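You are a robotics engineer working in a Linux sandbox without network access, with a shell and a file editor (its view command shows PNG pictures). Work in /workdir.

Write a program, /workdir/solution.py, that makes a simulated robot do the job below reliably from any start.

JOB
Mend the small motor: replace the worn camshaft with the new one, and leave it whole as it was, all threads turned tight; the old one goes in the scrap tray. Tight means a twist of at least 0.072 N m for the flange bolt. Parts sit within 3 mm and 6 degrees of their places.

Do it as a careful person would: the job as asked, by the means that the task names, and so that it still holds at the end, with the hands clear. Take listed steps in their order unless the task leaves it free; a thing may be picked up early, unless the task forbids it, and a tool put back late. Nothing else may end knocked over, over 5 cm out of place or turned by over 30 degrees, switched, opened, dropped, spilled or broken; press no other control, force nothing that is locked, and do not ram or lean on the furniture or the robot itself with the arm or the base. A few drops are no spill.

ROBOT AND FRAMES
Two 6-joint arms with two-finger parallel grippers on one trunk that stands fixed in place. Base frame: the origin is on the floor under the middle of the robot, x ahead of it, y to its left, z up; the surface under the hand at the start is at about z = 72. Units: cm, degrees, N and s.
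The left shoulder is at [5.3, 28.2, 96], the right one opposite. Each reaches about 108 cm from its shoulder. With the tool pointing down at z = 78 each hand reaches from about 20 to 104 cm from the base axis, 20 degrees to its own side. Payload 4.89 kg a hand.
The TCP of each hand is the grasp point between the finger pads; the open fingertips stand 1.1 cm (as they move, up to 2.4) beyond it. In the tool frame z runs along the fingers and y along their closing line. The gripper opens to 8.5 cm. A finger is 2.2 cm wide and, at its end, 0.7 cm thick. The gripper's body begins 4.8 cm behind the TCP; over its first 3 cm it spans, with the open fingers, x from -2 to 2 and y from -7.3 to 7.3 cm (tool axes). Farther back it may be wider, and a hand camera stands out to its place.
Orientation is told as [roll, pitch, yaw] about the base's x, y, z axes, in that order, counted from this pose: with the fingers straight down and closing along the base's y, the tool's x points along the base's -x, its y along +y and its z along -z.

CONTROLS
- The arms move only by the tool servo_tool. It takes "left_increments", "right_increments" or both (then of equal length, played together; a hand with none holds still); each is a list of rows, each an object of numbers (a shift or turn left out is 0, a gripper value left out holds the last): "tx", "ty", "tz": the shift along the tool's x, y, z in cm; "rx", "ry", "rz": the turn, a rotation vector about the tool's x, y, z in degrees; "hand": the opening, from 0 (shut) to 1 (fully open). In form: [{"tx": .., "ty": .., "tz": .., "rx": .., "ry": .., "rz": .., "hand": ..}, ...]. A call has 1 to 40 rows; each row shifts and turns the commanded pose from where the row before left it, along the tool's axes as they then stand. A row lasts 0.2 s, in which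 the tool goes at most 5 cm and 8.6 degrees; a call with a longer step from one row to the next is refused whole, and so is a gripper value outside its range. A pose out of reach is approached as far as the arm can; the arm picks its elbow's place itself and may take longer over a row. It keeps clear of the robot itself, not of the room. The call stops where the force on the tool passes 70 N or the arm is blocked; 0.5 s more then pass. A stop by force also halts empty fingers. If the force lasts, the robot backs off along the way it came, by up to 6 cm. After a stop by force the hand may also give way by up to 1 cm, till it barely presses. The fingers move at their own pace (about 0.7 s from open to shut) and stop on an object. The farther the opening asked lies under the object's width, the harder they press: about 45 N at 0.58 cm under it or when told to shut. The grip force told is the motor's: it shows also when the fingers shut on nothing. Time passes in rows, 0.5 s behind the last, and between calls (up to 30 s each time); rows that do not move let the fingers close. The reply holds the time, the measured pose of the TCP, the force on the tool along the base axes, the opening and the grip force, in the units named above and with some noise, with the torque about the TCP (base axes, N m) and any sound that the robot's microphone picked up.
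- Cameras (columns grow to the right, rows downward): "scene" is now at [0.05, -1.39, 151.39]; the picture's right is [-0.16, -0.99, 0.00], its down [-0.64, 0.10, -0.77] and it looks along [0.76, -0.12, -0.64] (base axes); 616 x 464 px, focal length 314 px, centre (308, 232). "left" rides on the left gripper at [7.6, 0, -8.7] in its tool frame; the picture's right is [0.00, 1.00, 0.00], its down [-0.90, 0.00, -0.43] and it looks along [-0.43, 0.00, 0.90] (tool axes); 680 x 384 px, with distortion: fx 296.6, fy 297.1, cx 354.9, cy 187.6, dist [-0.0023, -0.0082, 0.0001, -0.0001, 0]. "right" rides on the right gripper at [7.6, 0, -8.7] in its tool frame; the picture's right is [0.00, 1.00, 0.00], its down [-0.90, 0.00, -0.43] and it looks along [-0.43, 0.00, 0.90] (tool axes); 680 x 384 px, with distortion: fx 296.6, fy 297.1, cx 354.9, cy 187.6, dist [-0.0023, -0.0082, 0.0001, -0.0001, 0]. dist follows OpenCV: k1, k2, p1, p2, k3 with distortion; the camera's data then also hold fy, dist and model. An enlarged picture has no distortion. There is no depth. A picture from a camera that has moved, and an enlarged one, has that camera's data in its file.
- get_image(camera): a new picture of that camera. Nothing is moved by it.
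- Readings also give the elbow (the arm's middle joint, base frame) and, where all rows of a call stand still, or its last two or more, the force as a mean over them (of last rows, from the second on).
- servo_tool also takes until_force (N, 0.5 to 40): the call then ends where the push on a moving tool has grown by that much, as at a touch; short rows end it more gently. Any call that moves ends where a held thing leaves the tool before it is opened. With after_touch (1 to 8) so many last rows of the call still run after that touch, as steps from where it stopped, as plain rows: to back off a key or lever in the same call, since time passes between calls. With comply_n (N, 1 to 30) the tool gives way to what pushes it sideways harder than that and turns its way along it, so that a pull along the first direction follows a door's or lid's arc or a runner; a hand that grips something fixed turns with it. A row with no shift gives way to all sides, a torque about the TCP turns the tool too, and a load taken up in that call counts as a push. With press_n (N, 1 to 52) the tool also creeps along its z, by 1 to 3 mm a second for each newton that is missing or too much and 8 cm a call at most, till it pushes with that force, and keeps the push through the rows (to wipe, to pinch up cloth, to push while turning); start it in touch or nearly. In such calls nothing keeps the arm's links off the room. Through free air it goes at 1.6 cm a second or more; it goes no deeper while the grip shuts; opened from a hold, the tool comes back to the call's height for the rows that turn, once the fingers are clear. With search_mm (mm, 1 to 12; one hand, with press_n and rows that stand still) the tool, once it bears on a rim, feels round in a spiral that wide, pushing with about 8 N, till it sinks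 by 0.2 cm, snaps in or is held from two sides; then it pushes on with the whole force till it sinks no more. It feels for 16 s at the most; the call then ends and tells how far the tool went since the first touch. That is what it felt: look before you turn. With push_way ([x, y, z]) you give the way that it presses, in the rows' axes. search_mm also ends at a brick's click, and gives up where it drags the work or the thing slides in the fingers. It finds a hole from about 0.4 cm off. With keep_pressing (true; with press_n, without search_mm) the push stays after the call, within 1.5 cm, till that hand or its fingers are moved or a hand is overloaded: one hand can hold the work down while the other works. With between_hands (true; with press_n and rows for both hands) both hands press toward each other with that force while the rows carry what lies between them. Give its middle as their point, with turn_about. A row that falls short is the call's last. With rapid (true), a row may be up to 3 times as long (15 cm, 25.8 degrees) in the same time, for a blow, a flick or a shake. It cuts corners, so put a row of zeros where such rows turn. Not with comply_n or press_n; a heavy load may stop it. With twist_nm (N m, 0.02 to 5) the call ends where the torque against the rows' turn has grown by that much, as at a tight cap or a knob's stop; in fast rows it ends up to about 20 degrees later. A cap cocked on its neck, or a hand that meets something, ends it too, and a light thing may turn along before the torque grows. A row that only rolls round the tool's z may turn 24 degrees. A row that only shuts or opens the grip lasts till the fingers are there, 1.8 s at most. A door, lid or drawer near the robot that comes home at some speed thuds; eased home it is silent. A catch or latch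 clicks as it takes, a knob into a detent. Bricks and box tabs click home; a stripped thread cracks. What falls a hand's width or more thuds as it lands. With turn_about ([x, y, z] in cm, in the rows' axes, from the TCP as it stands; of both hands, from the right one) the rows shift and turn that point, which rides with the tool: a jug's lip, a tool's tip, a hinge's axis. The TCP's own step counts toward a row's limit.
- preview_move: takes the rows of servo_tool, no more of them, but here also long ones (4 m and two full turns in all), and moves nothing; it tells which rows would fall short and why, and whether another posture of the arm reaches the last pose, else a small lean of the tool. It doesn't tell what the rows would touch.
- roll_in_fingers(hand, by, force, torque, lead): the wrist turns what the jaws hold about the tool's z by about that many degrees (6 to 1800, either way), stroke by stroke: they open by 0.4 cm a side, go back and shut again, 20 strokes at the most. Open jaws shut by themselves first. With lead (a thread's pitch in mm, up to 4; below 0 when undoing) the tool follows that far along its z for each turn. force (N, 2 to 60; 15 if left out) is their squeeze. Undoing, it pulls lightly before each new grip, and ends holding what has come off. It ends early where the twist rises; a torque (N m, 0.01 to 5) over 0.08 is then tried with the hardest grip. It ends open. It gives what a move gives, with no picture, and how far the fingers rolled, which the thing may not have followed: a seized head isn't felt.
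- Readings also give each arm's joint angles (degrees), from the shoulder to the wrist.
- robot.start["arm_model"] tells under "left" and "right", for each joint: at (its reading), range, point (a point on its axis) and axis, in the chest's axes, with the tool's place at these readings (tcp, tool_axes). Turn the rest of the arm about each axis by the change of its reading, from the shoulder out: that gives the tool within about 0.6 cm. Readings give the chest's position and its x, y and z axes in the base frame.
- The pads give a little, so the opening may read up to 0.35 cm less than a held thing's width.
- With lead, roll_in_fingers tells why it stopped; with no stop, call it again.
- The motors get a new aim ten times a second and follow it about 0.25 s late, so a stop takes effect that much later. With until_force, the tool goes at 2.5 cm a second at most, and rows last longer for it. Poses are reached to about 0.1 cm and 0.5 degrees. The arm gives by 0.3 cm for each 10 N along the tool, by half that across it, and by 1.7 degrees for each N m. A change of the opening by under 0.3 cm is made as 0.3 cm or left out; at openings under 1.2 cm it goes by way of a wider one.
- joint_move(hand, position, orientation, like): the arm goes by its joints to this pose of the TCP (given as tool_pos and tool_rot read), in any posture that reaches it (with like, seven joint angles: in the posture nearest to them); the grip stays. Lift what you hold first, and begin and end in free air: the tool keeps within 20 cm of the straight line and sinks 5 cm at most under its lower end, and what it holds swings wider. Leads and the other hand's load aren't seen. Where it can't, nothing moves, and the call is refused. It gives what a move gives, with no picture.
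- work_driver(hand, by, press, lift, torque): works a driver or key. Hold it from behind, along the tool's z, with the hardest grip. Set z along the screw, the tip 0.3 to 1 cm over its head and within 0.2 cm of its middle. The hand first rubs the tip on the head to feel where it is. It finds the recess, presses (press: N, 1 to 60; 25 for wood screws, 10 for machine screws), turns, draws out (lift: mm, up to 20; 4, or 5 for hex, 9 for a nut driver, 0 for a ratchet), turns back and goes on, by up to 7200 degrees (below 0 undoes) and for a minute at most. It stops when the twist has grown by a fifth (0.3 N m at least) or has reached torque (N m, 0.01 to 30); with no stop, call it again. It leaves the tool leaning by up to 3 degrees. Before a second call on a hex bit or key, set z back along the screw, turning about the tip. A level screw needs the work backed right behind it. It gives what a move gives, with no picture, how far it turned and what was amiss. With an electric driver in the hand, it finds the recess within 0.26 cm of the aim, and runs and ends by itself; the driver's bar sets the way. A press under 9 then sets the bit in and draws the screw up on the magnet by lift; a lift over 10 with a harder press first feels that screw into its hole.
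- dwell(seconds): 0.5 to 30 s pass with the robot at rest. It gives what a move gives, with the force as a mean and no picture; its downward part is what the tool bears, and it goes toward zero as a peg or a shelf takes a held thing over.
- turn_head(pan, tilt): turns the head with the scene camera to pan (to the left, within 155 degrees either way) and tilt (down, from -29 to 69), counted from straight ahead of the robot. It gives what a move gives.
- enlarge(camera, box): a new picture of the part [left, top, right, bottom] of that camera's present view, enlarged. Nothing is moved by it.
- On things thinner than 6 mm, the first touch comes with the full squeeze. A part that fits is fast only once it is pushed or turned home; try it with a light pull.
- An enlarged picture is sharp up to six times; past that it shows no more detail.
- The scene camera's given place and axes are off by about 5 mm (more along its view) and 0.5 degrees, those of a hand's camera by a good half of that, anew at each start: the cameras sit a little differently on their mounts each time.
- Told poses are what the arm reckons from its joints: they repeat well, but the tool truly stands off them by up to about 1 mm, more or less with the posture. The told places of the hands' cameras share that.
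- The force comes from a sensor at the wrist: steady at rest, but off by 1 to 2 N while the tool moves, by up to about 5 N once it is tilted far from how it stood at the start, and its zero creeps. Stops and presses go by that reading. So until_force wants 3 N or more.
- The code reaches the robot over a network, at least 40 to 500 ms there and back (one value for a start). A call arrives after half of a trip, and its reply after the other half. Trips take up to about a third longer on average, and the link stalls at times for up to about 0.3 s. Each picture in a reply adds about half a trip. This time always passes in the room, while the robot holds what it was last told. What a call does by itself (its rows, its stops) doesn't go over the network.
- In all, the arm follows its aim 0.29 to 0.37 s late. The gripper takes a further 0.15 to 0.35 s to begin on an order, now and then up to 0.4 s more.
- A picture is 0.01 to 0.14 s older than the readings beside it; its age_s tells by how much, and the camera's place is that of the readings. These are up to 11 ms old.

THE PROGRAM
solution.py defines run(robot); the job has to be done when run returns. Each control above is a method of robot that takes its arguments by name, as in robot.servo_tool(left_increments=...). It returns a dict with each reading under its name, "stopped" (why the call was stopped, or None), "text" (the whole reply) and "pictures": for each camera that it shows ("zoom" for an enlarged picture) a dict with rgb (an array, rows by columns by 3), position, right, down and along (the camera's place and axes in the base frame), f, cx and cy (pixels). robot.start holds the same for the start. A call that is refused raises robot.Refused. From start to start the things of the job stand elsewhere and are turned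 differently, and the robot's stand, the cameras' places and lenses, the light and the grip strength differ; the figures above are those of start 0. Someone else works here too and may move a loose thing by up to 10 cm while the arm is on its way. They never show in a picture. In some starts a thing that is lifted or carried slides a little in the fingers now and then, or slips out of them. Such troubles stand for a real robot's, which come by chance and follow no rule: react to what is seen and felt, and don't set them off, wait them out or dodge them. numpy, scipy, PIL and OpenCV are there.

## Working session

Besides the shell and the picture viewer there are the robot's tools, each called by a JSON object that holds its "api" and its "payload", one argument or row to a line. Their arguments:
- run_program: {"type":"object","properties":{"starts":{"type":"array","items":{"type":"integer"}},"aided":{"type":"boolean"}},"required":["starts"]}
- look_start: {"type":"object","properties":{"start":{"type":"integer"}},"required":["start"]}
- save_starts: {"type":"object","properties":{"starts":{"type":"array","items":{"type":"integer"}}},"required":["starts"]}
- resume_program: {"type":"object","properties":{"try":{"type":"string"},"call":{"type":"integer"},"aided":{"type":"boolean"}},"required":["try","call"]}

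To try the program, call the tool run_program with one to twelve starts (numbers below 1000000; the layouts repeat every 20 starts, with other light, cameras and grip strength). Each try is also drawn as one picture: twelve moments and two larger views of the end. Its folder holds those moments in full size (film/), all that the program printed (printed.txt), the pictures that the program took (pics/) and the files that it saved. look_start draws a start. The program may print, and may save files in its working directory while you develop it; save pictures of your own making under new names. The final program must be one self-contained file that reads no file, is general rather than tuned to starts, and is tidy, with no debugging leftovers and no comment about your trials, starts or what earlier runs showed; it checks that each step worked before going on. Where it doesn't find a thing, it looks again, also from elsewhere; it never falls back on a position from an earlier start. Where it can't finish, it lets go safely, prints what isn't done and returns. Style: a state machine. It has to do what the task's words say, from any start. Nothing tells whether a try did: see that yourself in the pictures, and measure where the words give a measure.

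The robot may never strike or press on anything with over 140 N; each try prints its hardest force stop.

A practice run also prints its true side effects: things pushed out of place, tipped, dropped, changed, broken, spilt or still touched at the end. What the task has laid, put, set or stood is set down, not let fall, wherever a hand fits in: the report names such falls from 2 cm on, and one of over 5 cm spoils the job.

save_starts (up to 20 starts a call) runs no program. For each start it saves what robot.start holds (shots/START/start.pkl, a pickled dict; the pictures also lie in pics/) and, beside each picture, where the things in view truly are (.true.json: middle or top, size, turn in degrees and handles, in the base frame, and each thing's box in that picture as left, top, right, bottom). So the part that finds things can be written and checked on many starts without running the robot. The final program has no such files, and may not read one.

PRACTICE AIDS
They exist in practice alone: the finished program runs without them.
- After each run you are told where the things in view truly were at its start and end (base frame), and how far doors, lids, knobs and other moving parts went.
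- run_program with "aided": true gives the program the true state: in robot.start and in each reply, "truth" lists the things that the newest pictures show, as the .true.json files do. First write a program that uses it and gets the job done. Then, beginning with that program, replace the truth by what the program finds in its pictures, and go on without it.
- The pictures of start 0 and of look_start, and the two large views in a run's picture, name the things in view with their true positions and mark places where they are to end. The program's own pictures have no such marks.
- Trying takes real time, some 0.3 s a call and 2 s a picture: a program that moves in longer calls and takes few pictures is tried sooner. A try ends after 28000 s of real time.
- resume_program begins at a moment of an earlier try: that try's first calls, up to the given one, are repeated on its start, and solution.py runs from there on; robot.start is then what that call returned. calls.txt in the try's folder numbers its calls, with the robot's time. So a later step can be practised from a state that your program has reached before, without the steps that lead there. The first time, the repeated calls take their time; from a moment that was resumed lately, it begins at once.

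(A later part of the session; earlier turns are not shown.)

```bash
cd /workdir && cat src/a_head.py src/b_vision.py
```

```text
"""Swap the worn camshaft of the small motor for the new one.

The left hand undoes the four bolts, which stay standing in the cover, and lifts the cover aside.
The right hand takes off the thrust collar, lays the worn camshaft in the scrap tray, fits the new
one dot to dot and puts the collar back.  The left hand closes the cover and tightens the bolts.

Lengths are in cm and angles in degrees.  A pose is [x, y, z, yaw, lean about x, lean about y] in
the base frame.  That of a hand is taken at its fingertips; that of a part is called its place.
"""
from collections import Counter, defaultdict
from dataclasses import dataclass, replace
from enum import Enum
from itertools import chain, islice, product

import cv2
import numpy as np
from scipy.spatial.transform import Rotation

UP = np.array([0.0, 0.0, 1.0])


def turn(vector):
    """Rotation matrix of a rotation vector."""
    return Rotation.from_rotvec(vector, degrees=True).as_matrix()


def unit(vector):
    return vector / np.maximum(np.linalg.norm(vector, axis=-1, keepdims=True), 1e-9)


def wrap(angle, period=360.0):
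    return (angle + period / 2) % period - period / 2


def bearing(vector):
    return np.degrees(np.arctan2(vector[1], vector[0]))


def toward(angle):
    """Level unit vector with the given bearing."""
    return turn(angle * UP)[:, 0]


def apart(a, b):
    """Level distance of two points."""
    return np.hypot(a[0] - b[0], a[1] - b[1])


def posed(point, yaw=0.0, lean=(0.0, 0.0)):
    return np.r_[point[:3], yaw, lean[:2]].astype(float)


def attitude(pose):
    """The rotation matrix of a pose."""
    return turn([*pose[4:], 0]) @ turn(pose[3] * UP)


def slant(pose):
    return np.hypot(*pose[4:])


def framed(point, rotation):
    """The pose at a point with the given rotation matrix."""
    lean = unit(np.cross(UP, rotation[:, 2])) * np.degrees(np.arccos(min(rotation[2, 2], 1)))
    return posed(point, bearing(turn(-lean) @ rotation[:, 0]), lean)


def at(pose, point):
    """A point given in the frame of a pose, in the base frame."""
    return pose[:3] + attitude(pose) @ point[:3]


def compose(pose, local):
    """A pose given in the frame of another, in the base frame."""
    return framed(at(pose, local), attitude(pose) @ attitude(local))


def inverse(pose):
    return framed(-pose[:3] @ attitude(pose), attitude(pose).T)


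def backed(pose, length):
    """A pose moved up its own axis."""
    return np.r_[at(pose, length * UP), pose[3:]]


def raised(pose, height):
    return levelled(pose, pose[2] + height)


def levelled(pose, z):
    return np.r_[pose[:2], z, pose[3:]]


def spread(limit, step):
    """Evenly spaced values from -limit to limit."""
    return step * np.arange(-int(limit / step), int(limit / step) + 1)


def leans(limit, step):
    """Evenly spaced leans in all directions, up to limit."""
    ticks = spread(limit, step)
    return [(x, y) for x in ticks for y in ticks if np.hypot(x, y) <= limit]


# ------------------------------------------------------------------ outlines
# An outline is an array of rows [point, tangent, girth]; it runs anticlockwise round what it
# bounds.  With a girth it is the core of a rounded edge, which shows that much farther out.

def ring(centre, radius, count=32, girth=0.0):
    angles = np.linspace(0, 2 * np.pi, count, endpoint=False)
    outward = np.c_[np.cos(angles), np.sin(angles), np.zeros(count)]
    return np.c_[np.asarray(centre) + radius * outward, np.cross(UP, outward), [girth] * count]


def path(corners, spacing, girth=0.0):
    rows = []
    for a, b in zip(np.array(corners[:-1], float), np.array(corners[1:], float)):
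        count = max(1, int(np.linalg.norm(b - a) / spacing))
        rows += [np.r_[point, unit(b - a), girth] for point in np.linspace(a, b, count + 2)[1:-1]]
    return np.array(rows)


def tube(low, high, radius, spacing):
    return path([low * UP, high * UP, low * UP], spacing, radius)


def polygon(corners, z, spacing):
    return path([(x, y, z) for x, y in [*corners, corners[0]]], spacing)


def moved(outline, rotation, shift=0.0):
    return np.c_[outline[:, :3] @ rotation.T + shift, outline[:, 3:6] @ rotation.T, outline[:, 6]]


def placed(outline, place):
    return moved(outline, attitude(place), place[:3])


def fanned(outline, angles):
    return np.vstack([moved(outline, turn(angle * UP)) for angle in angles])


# ------------------------------------------------------------------ vision
# A cue weighs the log colour channels so that the inside of an outline is the brighter side;
# ANY takes edges of any kind.  A model is a list of (outline, cue).

DARK = np.array([[-1, -1, -1]]) / 3
YELLOW = np.array([[0.5, 0.5, -1]])
RED = np.array([[1.0, -1, 0]])
ANY = np.vstack([DARK, YELLOW, RED])


class View:
    """A picture, as seen by a pinhole camera at a known place."""

    def __init__(self, picture, mount):
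        self.focal = np.array([picture['f'], picture.get('fy') or picture['f']], float)
        self.centre = np.array([picture['cx'], picture['cy']]) - 0.5
        rgb = np.ascontiguousarray(picture['rgb'], np.float32)
        self.size = np.array(rgb.shape[1::-1])
        if picture.get('dist') is not None:
            lens = np.r_[np.c_[np.diag(self.focal), self.centre], [UP]]
            maps = cv2.initUndistortRectifyMap(lens, np.array(picture['dist'], float), None, lens,
                                               rgb.shape[1::-1], cv2.CV_32FC1)
            rgb = cv2.remap(rgb, *maps, cv2.INTER_LINEAR, borderMode=cv2.BORDER_REPLICATE)
        self.log = np.log(rgb + 25)
        self.told_eye = np.array(picture['position'], float)
        self.told_axes = np.array([picture[key] for key in ('right', 'down', 'along')], float)
        self.remount(mount)

    def remount(self, mount):
        """Correct the told camera place by a shift and a turn in the camera's own axes."""
        self.eye = self.told_eye + mount[:3] @ self.told_axes
        self.axes = turn(mount[3:]) @ self.told_axes
        return self

    def project(self, points):
        local = (points - self.eye) @ self.axes.T
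        return local[..., :2] / np.maximum(local[..., 2:], 0.1) * self.focal + self.centre

    def contour(self, outline):
        """The points of an outline as it shows from here, and those a little farther along it."""
        core, tangents, girths = np.split(outline, [3, 6], axis=1)
        points = core + girths * unit(np.cross(core - self.eye, tangents))
        return np.array([points, points + 0.01 * tangents])

    def onto(self, points, z):
        """Where the sight lines through the points cross the level z."""
        rays = points - self.eye
        return self.eye + rays * (z - self.eye[2]) / rays[..., 2:]

    def shows(self, pixels):
        return np.all((pixels > 2) & (pixels < self.size - 3), axis=-1)

    def scale(self, point):
        """Pixels per cm at a point."""
        return self.focal[0] / np.linalg.norm(point[:3] - self.eye)

    def sample(self, pixels, blur):
        pixels = np.clip(pixels, -10, 5000).astype(np.float32)
        return cv2.remap(cv2.GaussianBlur(self.log, (0, 0), blur), pixels, None, cv2.INTER_LINEAR,
                         borderMode=cv2.BORDER_REPLICATE)

    def plan(self, centre, cells, grain):
        """A level square seen from above (x along the rows), and which cells are in the picture."""
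        ticks = np.arange(-cells, cells + 1) * grain
        grid = np.stack([*np.meshgrid(ticks, ticks), np.zeros((len(ticks),) * 2)], -1)
        pixels = self.project(grid + centre[:3])
        return self.sample(pixels, max(0.5, 0.5 * grain * self.scale(centre))), self.shows(pixels)

    def scores(self, model, places, cells, grain):
        """How well edges run along the model, for each place and each cell round their point."""
        centre = places[0][:3]

        def flatten(outline):
            points, ahead = self.onto(self.contour(outline), centre[2])
            along = unit(ahead - points)
            return np.rint((points - centre) / grain).astype(int), 1j * along[:, 0] - along[:, 1]

        def planes(field):
            return np.dstack([field.real, field.imag]).astype(np.float32)

        flats = [[flatten(placed(outline, place)) for place in places] for outline, _ in model]
        rim = max(np.abs(spots).max() for turns in flats for spots, _ in turns)
        image, seen = self.plan(centre, cells + rim, grain)
        image = cv2.GaussianBlur(image, (0, 0), 0.8)
        slopes = np.gradient(image, axis=1) + 1j * np.gradient(image, axis=0)
        total = np.zeros((len(places), 2 * cells + 1, 2 * cells + 1))
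        for (_, cue), turns in zip(model, flats):
            slope, power = slopes @ cue.T, min(len(cue), 2)
            strength = np.sqrt((np.abs(slope) ** 2).sum(-1) + 0.02 ** 2)
            field = planes((slope ** power).sum(-1) / strength ** power * seen)
            for layer, (spots, inward) in zip(total, turns):
                stamp = np.zeros((2 * rim + 1,) * 2, complex)
                np.add.at(stamp, (spots[:, 1] + rim, spots[:, 0] + rim), inward ** power)
                layer += cv2.matchTemplate(field, planes(stamp), cv2.TM_CCORR)
        return total / sum(len(outline) for outline, _ in model)

    def snap(self, outline, cue, reach):
        """The edges within reach of an outline: which rows have one, its pixel and its normal."""
        pixels, ahead = self.project(self.contour(outline))
        along = unit(ahead - pixels)
        inward = np.c_[along[:, 1], -along[:, 0]]
        count = max(4, int(2 * reach * self.scale(outline.mean(0))))
        steps = np.arange(-count - 2, count + 3) / 2
        profile = self.sample(pixels[:, None] + steps[:, None] * inward[:, None], 1.0) @ cue.T
        slope = profile[:, 2:] - profile[:, :-2]
        slope = slope[..., 0] if len(cue) == 1 else np.linalg.norm(slope, axis=-1)
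        before, here, after, steps = slope[:, :-2], slope[:, 1:-1], slope[:, 2:], steps[2:-2]
        peaks = np.where((here >= before) & (here > after) & (here > 0.008), here, 0)
        pick = np.arange(len(pixels)), np.argmax(peaks * np.exp(-(2.5 * steps / count) ** 2), 1)
        bend = np.minimum(before[pick] - 2 * here[pick] + after[pick], -1e-6)
        offset = steps[pick[1]] + 0.25 * (before[pick] - after[pick]) / bend
        found = (peaks[pick] > 0) & self.shows(pixels)
        return found, (pixels + offset[:, None] * inward)[found], inward[found]


def matches(views, model, guess, span, grain, yaws=(0,), lifts=(0,), tilts=((0, 0),)):
    """The places within span of the guess where the model fits the views, with their scores.

    The best comes first.  yaws, lifts and tilts are tried in addition to the guess's own.
    """
    cells = int(span / grain)
    xs, ys = np.meshgrid(*(middle + grain * np.arange(-cells, cells + 1) for middle in guess[:2]))
    best, winners = np.full(xs.shape, -1.0), np.zeros((*xs.shape, 6))
    for lift in lifts:
        places = guess + [[0, 0, lift, yaw, *tilt] for yaw, tilt in product(yaws, tilts)]
        total = np.mean([view.scores(model, places, cells, grain) for view in views], axis=0)
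        better = total.max(0) > best
        best[better], winners[better] = total.max(0)[better], places[total.argmax(0)][better]
    while best.max() > -1:
        cell = np.unravel_index(best.argmax(), best.shape)
        place = np.r_[xs[cell], ys[cell], winners[cell][2:]]
        yield place, best[cell]
        best[apart((xs, ys), place) < 12 * grain] = -1


def search(*arguments, **options):
    """The best of the matches."""
    return next(matches(*arguments, **options))


def fit(layout, start, freedom, reaches):
    """Adjust parameters till the (view, outline, cue) triples of layout lie on the edges seen.

    freedom tells how far each parameter is expected to stray from start.
    """
    start, freedom = np.asarray(start, float), np.asarray(freedom, float)
    change, identity = np.zeros(len(start)), np.eye(len(start))

    def misses(x, edges):
        return np.concatenate([
            ((view.project(view.contour(outline)[0, found]) - pixels) * normals).sum(1)
            / view.scale(outline.mean(0))
            for (view, outline, _), (found, pixels, normals)
            in zip(layout(start + x * freedom), edges)])

    for reach in reaches:
        edges = [view.snap(outline, cue, reach)
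                 for view, outline, cue in layout(start + change * freedom)]
        miss, step = misses(change, edges), np.zeros(len(start))
        slopes = np.column_stack([1000 * (misses(change + nudge / 1000, edges) - miss)
                                  for nudge in identity])
        for tolerance in reach * np.array([1, 0.7, 0.5, 0.35, 0.35]):
            weighted = slopes.T * 100 / (1 + ((miss + slopes @ step) / tolerance) ** 2) ** 2
            step = -np.linalg.solve(weighted @ slopes + identity, weighted @ miss + change)
        change = change + step
    return start + change * freedom
```

```bash
cd /workdir && cat src/c_parts.py src/d_hand.py
```

```text
# ------------------------------------------------------------------ the parts
# The motor's frame, which the cover shares, lies on the crank's axis in the cover's top face.
# A camshaft's lies in the top face of its gear, with x toward the red dot; the others' on top.

BOLT_HEADS = [(7.68, -4.23, 1.0), (-7.55, 6.66, 1.0), (-3.78, -10.11, 1.0), (5.77, 8.09, 1.0)]
WALL_OUTSIDE = [(7.15, 6.44), (5.61, 7.56), (-5.65, 7.55), (-7.0, 6.37), (-7.0, -5.94),
                (-3.55, -9.55), (2.25, -9.8), (7.14, -4.03)]
WALL_INSIDE = [(6.49, 6.05), (5.2, 6.94), (-4.95, 6.95), (-6.44, 5.44), (-6.42, -5.69),
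               (-3.28, -8.98), (1.99, -9.2), (6.53, -3.79)]
CYLINDER = [(0.5, -9.8), (3.7, -15.5), (5.2, -16.2), (10.0, -12.3), (10.9, -9.8), (7.1, -4.5)]
DOWELS = [(7.8, 1.8), (-7.5, -6.2)]
FILLER_CAP = (-3.82, 4.22, 0.99)
CAM_SEAT = (-1.21, -4.82, -3.17)
COLLAR_SEAT = 0.89      # over the gear's face
CRANK_TOP = 4.4
MOTOR_HEIGHT = 14.1     # of the cover's face over the board
BOARD_HEIGHT = 1.5
TRAY_HEIGHT = 3.2       # of its rim over the board
THREAD_LENGTH = 0.75
THREAD_PITCH = 0.125
FINGER_WIDTH = 2.2

COVER_MODEL = [
    (np.vstack([polygon(WALL_OUTSIDE, 0, 0.6), ring((*CAM_SEAT[:2], 0.61), 1.25, 12),
                fanned(polygon([(3, -0.14), (6, -0.14), (6, 0.14), (3, 0.14)], 0.15, 0.9),
                       (3.9, 50.1, 96.2, 186.4, -50.8))]), ANY),
    (np.vstack([ring((0, 0, 1.44), 1.77, 40), ring(FILLER_CAP, 1.14, 28)]), DARK)]
CASE_MODEL = [
    (np.vstack([ring((x, y, -2.8), 0.94, 12) for x, y, _ in BOLT_HEADS]
               + [ring((0, 0, CRANK_TOP), 0.8, 12)]), ANY),
    (np.vstack([polygon(WALL_OUTSIDE, -2.8, 0.6), polygon(WALL_INSIDE, -2.8, 0.6)]), DARK)]
BOLT_MODEL = [
    (np.vstack([polygon([0.68 * toward(angle)[:2] for angle in range(0, 360, 60)], 0, 0.1),
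                ring((0, 0, -0.79), 0.85, 24)]), ANY)]
HOLE_MODEL = [(ring((0, 0, 0), 0.44, 24), DARK), (ring((0, 0, 0), 0.94, 24), ANY)]
WHOLE_BOLT = [
    (np.vstack([tube(-4.9, -1, 0.39, 0.22), tube(-0.8, 0, 0.65, 0.08)]), YELLOW),
    (np.vstack([ring((0, 0, 0), 0.63, 12), ring((0, 0, -0.87), 0.78, 20, girth=0.08),
                ring((0, 0, -4.93), 0.35, 8)]), ANY)]
COLLAR_MODEL = [(np.vstack([ring((0, 0, 0), 1.19), ring((0, 0, 0), 0.75)]), ANY)]
COPPER_RING = [(ring((0, 0, -0.2), 1.22), YELLOW), (ring((0, 0, -0.2), 0.66, 20), -YELLOW)]
TRAY_MODEL = [(polygon([(8.4, -7.3), (8.4, 7.3), (-8.4, 7.3), (-8.4, -7.3)], 0, 0.8), RED)]
CRANK_DOT = [(ring((0, 0, -0.08), 0.22), RED)]
BOARD_EDGE = path([(-9.3, -39, -MOTOR_HEIGHT), (-9.3, 33, -MOTOR_HEIGHT)], 0.8)
MOTOR_SKYLINE = np.vstack([BOARD_EDGE, polygon(CYLINDER, -3, 0.8),
                           *(ring((*dowel, -2.5), 1, 8) for dowel in DOWELS),
                           *(outline for outline, _ in CASE_MODEL)])
COVER_SKYLINE = np.vstack([*(ring((x, y, 2), 0.7, 6) for x, y, _ in [*BOLT_HEADS, FILLER_CAP]),
                           *(outline for outline, _ in COVER_MODEL)])

SHAFT_END = ring((0, 0, 3.15), 0.65, 24)
SHAFT_SIDES = tube(0.3, 3.1, 0.7, 0.14)
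GEAR_RIM = ring((0, 0, -0.5), 2.75, 48, girth=0.6)
TOOTH = np.vstack([path([(3.05, -0.16, 0), (3.38, -0.05, 0)], 1),
                   path([(3.38, 0.05, 0), (3.05, 0.16, 0)], 1)])
CAM_DOT = [(ring((2.09, 0, -0.1), 0.39), RED)]
CAM_BODY = [(np.vstack([SHAFT_END, SHAFT_SIDES, GEAR_RIM]), ANY)]
CAM_MODEL = CAM_DOT + [
    (np.vstack([fanned(TOOTH, (np.arange(44) + 0.5) * 360 / 44), ring((0, 0, -0.02), 2.72, 40),
                ring((0, 0, 3.28), 0.54, 24), ring((0, 0, 3.07), 0.7, 24), SHAFT_SIDES]), ANY)]
STEEL_IN_GEAR = [(np.vstack([SHAFT_END, SHAFT_SIDES])[::2], -YELLOW), (GEAR_RIM, ANY)]
CAM_SKYLINE = np.vstack([SHAFT_END, ring((0, 0, 0), 3.4)])
YELLOW_GEAR = [(SHAFT_END, ANY), (GEAR_RIM, YELLOW)]


@dataclass(frozen=True, eq=False)
class Part:
    name: str
    radius: float           # what a picture of it has to show
    hover: float            # height of the fingertips over it for a close look
    least: float            # score from which it counts as seen
    passes: list            # (model, grain, yaws) from coarse to fine
    sketch: dict = None     # how to search for it when it has gone astray
    askew: float = 0.0      # lean off its repose from which it has toppled; 0 if it cannot
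    width: float = 0.0      # between the fingers
    opening: float = 8.5    # of the fingers round it
    depth: float = 0.0      # of the fingertips under its origin, in the grip
    turns: tuple = tuple(range(0, 360, 30))     # yaws of the hand on it; the first is the best
    pitches: tuple = (0,)   # leans of the hand on it, about the line in which the fingers close
    cant: float = 90.0      # how far that line may be off level
    top: float = 0.0        # its height over its origin
    foot: float = 0.0       # its origin's height over a parking spot
    repose: float = 0.0     # its slant there
    carry: float = 0.0      # its height over the motor's origin on the way
    lead: float = 0.0       # height over its seat from which it is felt in
    push: float = 0.0       # N, to seat it
    play: float = 180.0     # how far it may be turned in its seat

    def seen_as(self, place):
        """The part whose looks it has at a place."""
        return self

    def grasps(self, place):
        """The poses, in its own frame, in which a hand can take it from a place."""
        for yaw, pitch in product(self.turns, self.pitches):
            rotation = turn(yaw * UP) @ turn([0, pitch, 0])
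            if abs(attitude(place)[2] @ rotation[:, 1]) <= np.radians(self.cant):
                yield framed(self.fingertips(rotation, np.sign(pitch)), rotation)

    def fingertips(self, rotation, side):
        """Where they are in a grasp that is pitched to one side."""
        bite = min(FINGER_WIDTH / 2, self.top + self.depth - 0.15)
        contact = [side * (FINGER_WIDTH / 2 - bite), 0, bite]       # on the pads
        return (bite * np.abs(rotation[2]).sum() - self.depth) * UP - rotation @ contact

    def is_square(self, grasp):
        return slant(grasp) < 3 and abs(wrap(grasp[3] - self.turns[0], 180)) < 5

    def is_home(self, place, seat):
        return (apart(place, seat) < 0.2 and -0.4 < place[2] - seat[2] < 0.25 and not slant(place)
                and abs(wrap(place[3] - seat[3])) <= self.play)


class FlangeBolt(Part):
    """A bolt out of its hole.  It is held by its flange, with a corner of the slanted pads."""

    def seen_as(self, place):
        return self if slant(place) > 45 else BOLT

    def fingertips(self, rotation, side):
        return -self.depth * UP - rotation @ [side * (0.5 - FINGER_WIDTH / 2), 0, 0.5]

    def is_square(self, grasp):
        return slant(grasp) < 50


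CASE = Part('open case', radius=12, hover=8.5, least=0.5,
            passes=[(CASE_MODEL, 0.1, spread(4.5, 1.5))])
BOLT = Part('bolt', radius=2.5, hover=3.5, least=0.42,
            passes=[(BOLT_MODEL, 0.07, spread(30, 10)), (BOLT_MODEL, 0.03, spread(9, 3))],
            width=1.2, opening=2.1, depth=0.6)
HOLE = Part('bolt or its hole', radius=2.5, hover=4.5, least=0.55,
            passes=[(HOLE_MODEL, 0.07, [0]), (HOLE_MODEL, 0.03, [0])])
STRAY = FlangeBolt('stray bolt', radius=7, hover=9, least=0.47,
                   passes=[(WHOLE_BOLT, 0.12, [0]), (WHOLE_BOLT, 0.045, [0])],
                   sketch=dict(model=WHOLE_BOLT, grain=0.15, lifts=(-0.7, 0.7, 3.2, 4.7),
                               tilts=[(0, 0)] + [83 * toward(way)[:2] for way in range(0, 360, 8)]),
                   askew=12, width=1.65, opening=2.9, depth=0.87,
                   turns=tuple(range(0, 360, 4)), pitches=(0, -45, -83, 83), cant=2.1,
                   top=0.5, foot=0.95, repose=83, carry=11.5, lead=3.3, push=3.5)
COVER = Part('cover', radius=12, hover=9.5, least=0.42,
             passes=[(COVER_MODEL, 0.2, spread(9, 3)), (COVER_MODEL, 0.08, spread(2, 1))],
             sketch=dict(model=COVER_MODEL, grain=0.4, yaws=spread(42, 6), lifts=range(0, 15, 2),
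                         tilts=leans(45, 15)),
             askew=5, width=4.8, opening=5.7, depth=-0.1, turns=(12,),
             top=2.4, foot=2.8, carry=9.8, lead=8.8, push=14, play=1.5)
COLLAR = Part('collar', radius=3.5, hover=5, least=0.45,
              passes=[(COLLAR_MODEL, 0.07, [0]), (COLLAR_MODEL, 0.035, [0])],
              sketch=dict(model=COPPER_RING, grain=0.12, lifts=(-0.7, 0.7, 11.7)),
              width=2.4, opening=3.6, depth=0.7, pitches=(0, -15, 15, -30, 30),
              foot=0.6, carry=6.2, lead=4.2, push=5)
WORN = Part('worn camshaft', radius=6, hover=7.5, least=0.3,
            passes=[(CAM_BODY, 0.18, [0]), (CAM_BODY + CAM_DOT, 0.12, spread(179, 5)),
                    (CAM_MODEL, 0.035, spread(13.5, 1.5))],
            sketch=dict(model=STEEL_IN_GEAR, grain=0.2, lifts=range(-4, 9), tilts=leans(66, 13)),
            askew=5, width=1.4, opening=2.6, depth=-0.8, pitches=(0, -20, 20, 40, 60),
            top=3.3, foot=6.33, carry=6.5, lead=5, push=6, play=3)
NEW = replace(WORN, name='new camshaft')


def refine(views, part, place, sway):
    """A rough place of a part made exact, and its score; sway is how far its lean may be off."""
    def layout(x):
        return [(view, placed(outline, x), cue) for view in views for outline, cue in model]

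    span = 2.0
    for model, grain, yaws in part.passes:
        lifts, tilts = spread(min(span, 1.2), 4 * grain), leans(1.5 * span * sway, 10)
        place, _ = search(views, model, place, span, grain, yaws, lifts, tilts)
        place = fit(layout, place, [0.5, 0.5, 0.5, 10 * (len(yaws) > 1), sway, sway],
                    grain * np.array([3, 2.2, 1.7, 1.3]))
        span = 3.5 * grain
    return search(views, model, place, 0, grain)


def locate(views, part, guess):
    """The place of a part that lies within about 2 cm of the guess, and how well it shows."""
    part = part.seen_as(guess)
    if part.askew:
        guess, score = refine(views, part, guess, 5)
        if abs(slant(guess) - part.repose) > part.askew:
            return guess, score
    return refine(views, part, posed(guess, guess[3], part.repose * unit(guess[4:])), 0)


def finger_model(gap):
    """The pale strips on the sides of the fully open fingers, in the tool's frame."""
    strips, ends = [], []
    for side in (1, -1):
        inner, outer = side * (gap / 2 + 0.184), side * (gap / 2 + 0.712)
        corners = [(inner, 0.746), (inner, -2.67), (outer, -2.67), (outer, -0.75)]
        strips.append(path([(1.095, y, z) for y, z in corners[::side]], 0.1))
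        ends.append(path([(1.095, inner, 0.746), (1.095, outer, 0.746)], 0.07))
    return [(np.vstack(strips), -DARK), (np.vstack(ends), ANY)]


def calibrate_mount(views, fingers, motor):
    """A hand camera's mount, the motor's place and its score, from views of cover and fingers.

    fingers holds the finger model for each view, in the base frame.
    """
    middle = posed(fingers[0][0][0].mean(0))
    model = [(moved(outline, np.eye(3), -middle[:3]), cue) for outline, cue in fingers[0]]
    seen, _ = search([views[0].remount(np.zeros(6))], model, middle, 1.2, 0.04,
                     lifts=spread(1.4, 0.15))
    mount = np.r_[views[0].told_axes @ (middle - seen)[:3], 0, 0, 0]
    views = [view.remount(mount) for view in views]
    motor, _ = search(views, COVER_MODEL, motor, 4, 0.15, spread(4.5, 1.5), spread(3, 0.5))

    def layout(x):
        cover = [(placed(outline, posed(x, x[3])), cue) for outline, cue in COVER_MODEL]
        return [(view.remount(x[4:]), *piece)
                for view, hand in zip(views, fingers) for piece in cover + hand]

    x = fit(layout, np.r_[motor[:4], mount], [1, 1, 1, 3] + [0.3] * 6, (0.3, 0.2, 0.15, 0.1, 0.1))
    motor, mount = posed(x, x[3]), x[4:]
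    return (mount, *search([view.remount(mount) for view in views], COVER_MODEL, motor, 0, 0.08))


def clutter(view, place, radius):
    """The share of a level square that shows strong edges."""
    image, seen = view.plan(place, int(radius / 0.3), 0.3)
    edges = np.linalg.norm(np.gradient(image, axis=(0, 1)), axis=(0, 3)) > 0.15
    return np.mean(edges | ~seen)


def tray_filling(view, tray):
    """The share of the tray's inside that is not red."""
    redness = view.plan(tray, 30, 0.2)[0] @ RED[0]
    return np.mean(redness < 0.6 * np.median(redness))


# ------------------------------------------------------------------ the robot

FINGERS_DOWN = np.diag([-1.0, 1.0, -1.0])
FULL_GAP = 8.5
FINGERTIP = 2.4         # beyond the TCP
WRIST_LIMIT = 170
ARM_SPAN = 81.3         # from shoulder to wrist, with the elbow still a little bent
STILL = [{}, {}]
WIGGLE = [{'rz': angle} for angle in (1, 1, -1, -1, -1, -1, 1, 1)]
HAND_BOXES = np.array([[(-1.1, -2.8, 0), (1.1, 2.8, 6)],        # fingers
                       [(-2, -7.3, 5.5), (2, 7.3, 12)],         # knuckles
                       [(-3.8, -3.8, 11), (5.3, 3.8, 31)],      # body
                       [(-10, -1.5, 11), (0, 1.5, 15)]])        # camera


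def room(pose, obstacles):
    """How far a hand in a pose stays from the nearest of some points; below 0 if it meets one."""
    points = ((obstacles - pose[:3]) @ attitude(pose))[:, None]
    return np.maximum(HAND_BOXES[:, 0] - points, points - HAND_BOXES[:, 1]).max(-1).min()


class Trouble(Exception):
    """A step did not work."""


class Stuck(Trouble):
    """A part does not follow a pull."""


class Lost(Trouble):
    """A part is nowhere within reach."""


class Rig:
    """The robot, its latest readings and its cameras."""

    def __init__(self, robot):
        self.robot, self.reading = robot, robot.start

    def call(self, control, **arguments):
        self.reading = getattr(self.robot, control)(**arguments)

    def picture(self, camera, mount):
        return View(self.robot.get_image(camera=camera)['pictures'][camera], mount)

    def close_up(self, camera, mount, whole, point, radius):
        """A new picture of what lies round a point; whole is the camera's full view."""
        half = np.maximum(radius * whole.scale(point) / whole.size[1], 1 / 12) * whole.size
        if half[1] > 0.4 * whole.size[1]:
            return self.picture(camera, mount)
        middle = np.clip(whole.project(point[:3]), half, whole.size - half)
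        box = [int(edge) for edge in np.r_[middle - half, middle + half]]
        return View(self.robot.enlarge(camera=camera, box=box)['pictures']['zoom'], mount)

    def gaze(self, point, radius):
        """Turn the head to a point and take a picture of what lies round it."""
        sight = point[:3] - self.robot.start['pictures']['scene']['position']
        tilt = np.degrees(np.arctan2(-sight[2], np.hypot(*sight[:2])))
        self.call('turn_head', pan=float(bearing(sight)), tilt=float(min(tilt, 68)))
        mount = np.zeros(6)
        return self.close_up('scene', mount, self.picture('scene', mount), point, radius)


class Hand:
    """One arm with its gripper and camera."""

    def __init__(self, rig, side):
        self.rig, self.side = rig, side
        self.sign = 1 if side == 'left' else -1
        self.shoulder = np.array([6.0, 42.0 * self.sign, 96.0])
        self.rest = posed([55, 38 * self.sign, 104])
        self.mount = np.zeros(6)
        self.load = None    # the part that it holds
        self.grasp = None   # its pose in that part's frame
        self.lens = View(rig.reading['pictures'][side], self.mount)     # kept in the tool's frame
        self.lens.eye = (self.lens.eye - self.read('tool_pos')) @ self.axes
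        self.lens.axes = self.lens.axes @ self.axes

    def read(self, name):
        return np.array(self.rig.reading[f'{self.side}_{name}'], float)

    @property
    def axes(self):
        told = Rotation.from_euler('xyz', self.read('tool_rot'), degrees=True)
        return told.as_matrix() @ FINGERS_DOWN

    @property
    def wrist(self):
        return self.sign * self.read('joint angles')[6]

    @property
    def pose(self):
        pose = backed(framed(self.read('tool_pos'), self.axes @ FINGERS_DOWN), -FINGERTIP)
        rough = self.wrist - self.sign * self.read('joint angles')[0]
        pose[3] = rough + wrap(pose[3] - rough)
        return pose

    def heading(self, point):
        """The yaw at which the wrist is in the middle of its range, over a point."""
        offset = np.arcsin(13.3 / max(apart(point, self.shoulder), 13.3))
        return bearing(point[:2] - self.shoulder[:2]) + self.sign * np.degrees(offset)

    def stretch(self, pose):
        """How far the wrist is from the shoulder in a pose."""
        flange = at(pose, 26.6 * UP)
        ahead = toward(self.heading(flange))
        wrist = flange - 10 * unit(np.cross(np.cross(UP, ahead), attitude(pose)[:, 2]))
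        return np.hypot((wrist - self.shoulder) @ ahead, wrist[2] - self.shoulder[2])

    def pose_at(self, point, yaw):
        """The pose with the fingertips at a point, as upright as the arm's reach allows."""
        for angle in np.arange(0, 30, 0.25):
            pose = posed(point, yaw, angle * toward(self.heading(point) - 90))
            if self.stretch(pose) < ARM_SPAN:
                break
        return pose

    def reaches(self, place):
        return apart(place, self.shoulder) > 30 and slant(self.pose_at(raised(place, 12), 0)) < 12

    def play(self, rows, **limits):
        """Run rows; tells whether one of the limits ended them."""
        for first in range(0, len(rows), 40):
            batch = {f'{self.side}_increments': rows[first:first + 40]}
            self.rig.call('servo_tool', **batch, **limits)
            stopped = self.rig.reading['stopped']
            if self.load and ('left the tool' in str(stopped) or not self.holds(self.load)):
                raise Trouble(f'the {self.load.name} slipped out of the fingers')
            if stopped and not limits:
                raise Trouble(f'the {self.side} hand was stopped: {stopped}')
            if stopped:
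                return True
        return False

    def move(self, pose, gap=None, pace=3.5, touch=None):
        """Go straight to a pose, pace cm a row; with touch (N), tells whether it met something."""
        start, heading = self.pose, self.heading(pose)
        way = pose - start
        way[3] = heading + np.clip(wrap(pose[3] - heading), -WRIST_LIMIT, WRIST_LIMIT) - start[3]
        shares = np.ones(int(max(np.linalg.norm(way[:3]) / pace, np.linalg.norm(way[3:]) / 8)) + 1)
        if len(shares) > 1 and not touch:
            shares = np.r_[0.3, 0.7, shares[1:], 0.6, 0.25]
        position, axes, rows = self.read('tool_pos'), self.axes, []
        for share in np.cumsum(shares) / shares.sum():
            step = start + share * way
            next_position, next_axes = at(step, FINGERTIP * UP), attitude(step) @ FINGERS_DOWN
            row = np.r_[(next_position - position) @ axes,
                        Rotation.from_matrix(axes.T @ next_axes).as_rotvec(degrees=True)]
            rows.append(dict(zip(('tx', 'ty', 'tz', 'rx', 'ry', 'rz'), row.tolist())))
            position, axes = next_position, next_axes
        if gap is not None:
            rows[0]['hand'] = gap / FULL_GAP
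        return self.play(rows, **({'until_force': touch} if touch else {}))

    def approach(self, pose, pace=0.5, touch=8):
        """Go slowly to a pose; nothing is to be touched on the way."""
        if self.move(pose, pace=pace, touch=touch):
            raise Trouble(f'something is in the way of the {self.side} hand')

    def rise(self, z):
        """Go straight up to a level, unless already there."""
        if self.pose[2] < z - 0.3:
            if slant(self.pose) > 10:
                self.move(levelled(self.pose, z))
            self.move(self.pose_at(levelled(self.pose, z), self.pose[3]))

    def settle(self, pose):
        """Take up what a move has fallen short of a pose."""
        for _ in range(2):
            miss = self.pose - pose
            if np.linalg.norm(miss[:3]) > 0.08 or np.linalg.norm(wrap(miss[3:])) > 0.7:
                self.move(pose)

    def grip(self, gap):
        self.play([{'hand': gap / FULL_GAP}])

    def holds(self, part):
        return abs(self.read('finger_gap') - part.width) < 0.3 and self.read('grasp_force') > 5

    def spin(self, angle, rise=0.0, pace=24, **limits):
        """Roll anticlockwise, as seen from above."""
        count = int(abs(angle) / pace) + 1
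        row = {'rz': float(-angle / count), 'tz': float(-rise / count)}
        return self.play([row] * count, **limits)

    def look(self, point, radius):
        self.play(STILL)
        local = (point[:3] - self.read('tool_pos')) @ self.axes
        return self.rig.close_up(self.side, self.mount, self.lens, local, radius)


class Spanner:
    """A hand that turns a bolt by the flats of its head, stroke by stroke."""

    STROKE_END = 150
    TIGHT = 0.15        # N m; twice what is asked, to stand clear of the sensor's noise

    def __init__(self, hand, head):
        self.hand = hand
        self.pose = levelled(hand.pose_at(raised(head, 0.6), head[3]), head[2] - BOLT.depth)
        self.pose[3] = hand.pose[3] + wrap(head[3] - hand.pose[3], 60)
        self.turned = 0.0
        self.idle_twist = 0.0
        hand.move(raised(self.pose, 1.3), gap=BOLT.opening)
        hand.settle(raised(self.pose, 1.3))
        hand.approach(self.pose, pace=0.25, touch=5)

    def stroke(self, angle, pace=24, **limits):
        """Take a fresh grip and turn by up to angle; tells whether a limit ended the stroke."""
        hand, way = self.hand, np.sign(angle)
        back = -way * 60 * ((WRIST_LIMIT - 8 + way * hand.wrist) // 60)
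        hand.grip(BOLT.opening)
        hand.spin(back)
        self.pose[3] += back
        hand.settle(self.pose)
        self.idle_twist = hand.read('wrist_torque')[2]
        hand.grip(0)
        if not hand.holds(BOLT):
            raise Trouble('the fingers have missed the bolt')
        angle = way * min(abs(angle), self.STROKE_END - way * hand.wrist)
        stopped = hand.spin(angle, angle / 360 * THREAD_PITCH, pace, **limits)
        self.follow()
        return stopped

    def follow(self):
        angle = self.hand.pose[3] - self.pose[3]
        self.pose[2:4] += angle / 360 * THREAD_PITCH, angle
        self.turned += angle

    def run(self, angle, **limits):
        """Turn on by angle in quick strokes, or till a limit ends one."""
        goal = self.turned + angle
        for _ in range(int(abs(angle) / 240) + 1):
            if abs(goal - self.turned) < 20 or self.stroke(goal - self.turned, **limits):
                return

    def is_free(self):
        """Whether the gripped bolt follows a light pull."""
        self.hand.play([{'tz': -0.3}] + STILL)
        pull = -self.hand.read('force')[2]
        self.hand.play([{'tz': 0.3}])
        return pull < 2.5

    def is_tight(self):
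        """Whether the gripped bolt, turned on in small steps, comes to bear the full twist."""
        twists = [0.0]
        for _ in range(12):
            self.hand.play([{'rz': 2.0}] + 2 * STILL)
            self.follow()
            twists.append(self.hand.read('wrist_torque')[2] - self.idle_twist)
            if np.mean(twists[-2:]) > self.TIGHT:
                return True
        return False

    def let_go(self):
        self.hand.grip(BOLT.opening)
        self.hand.move(raised(self.pose, 1.5))
```

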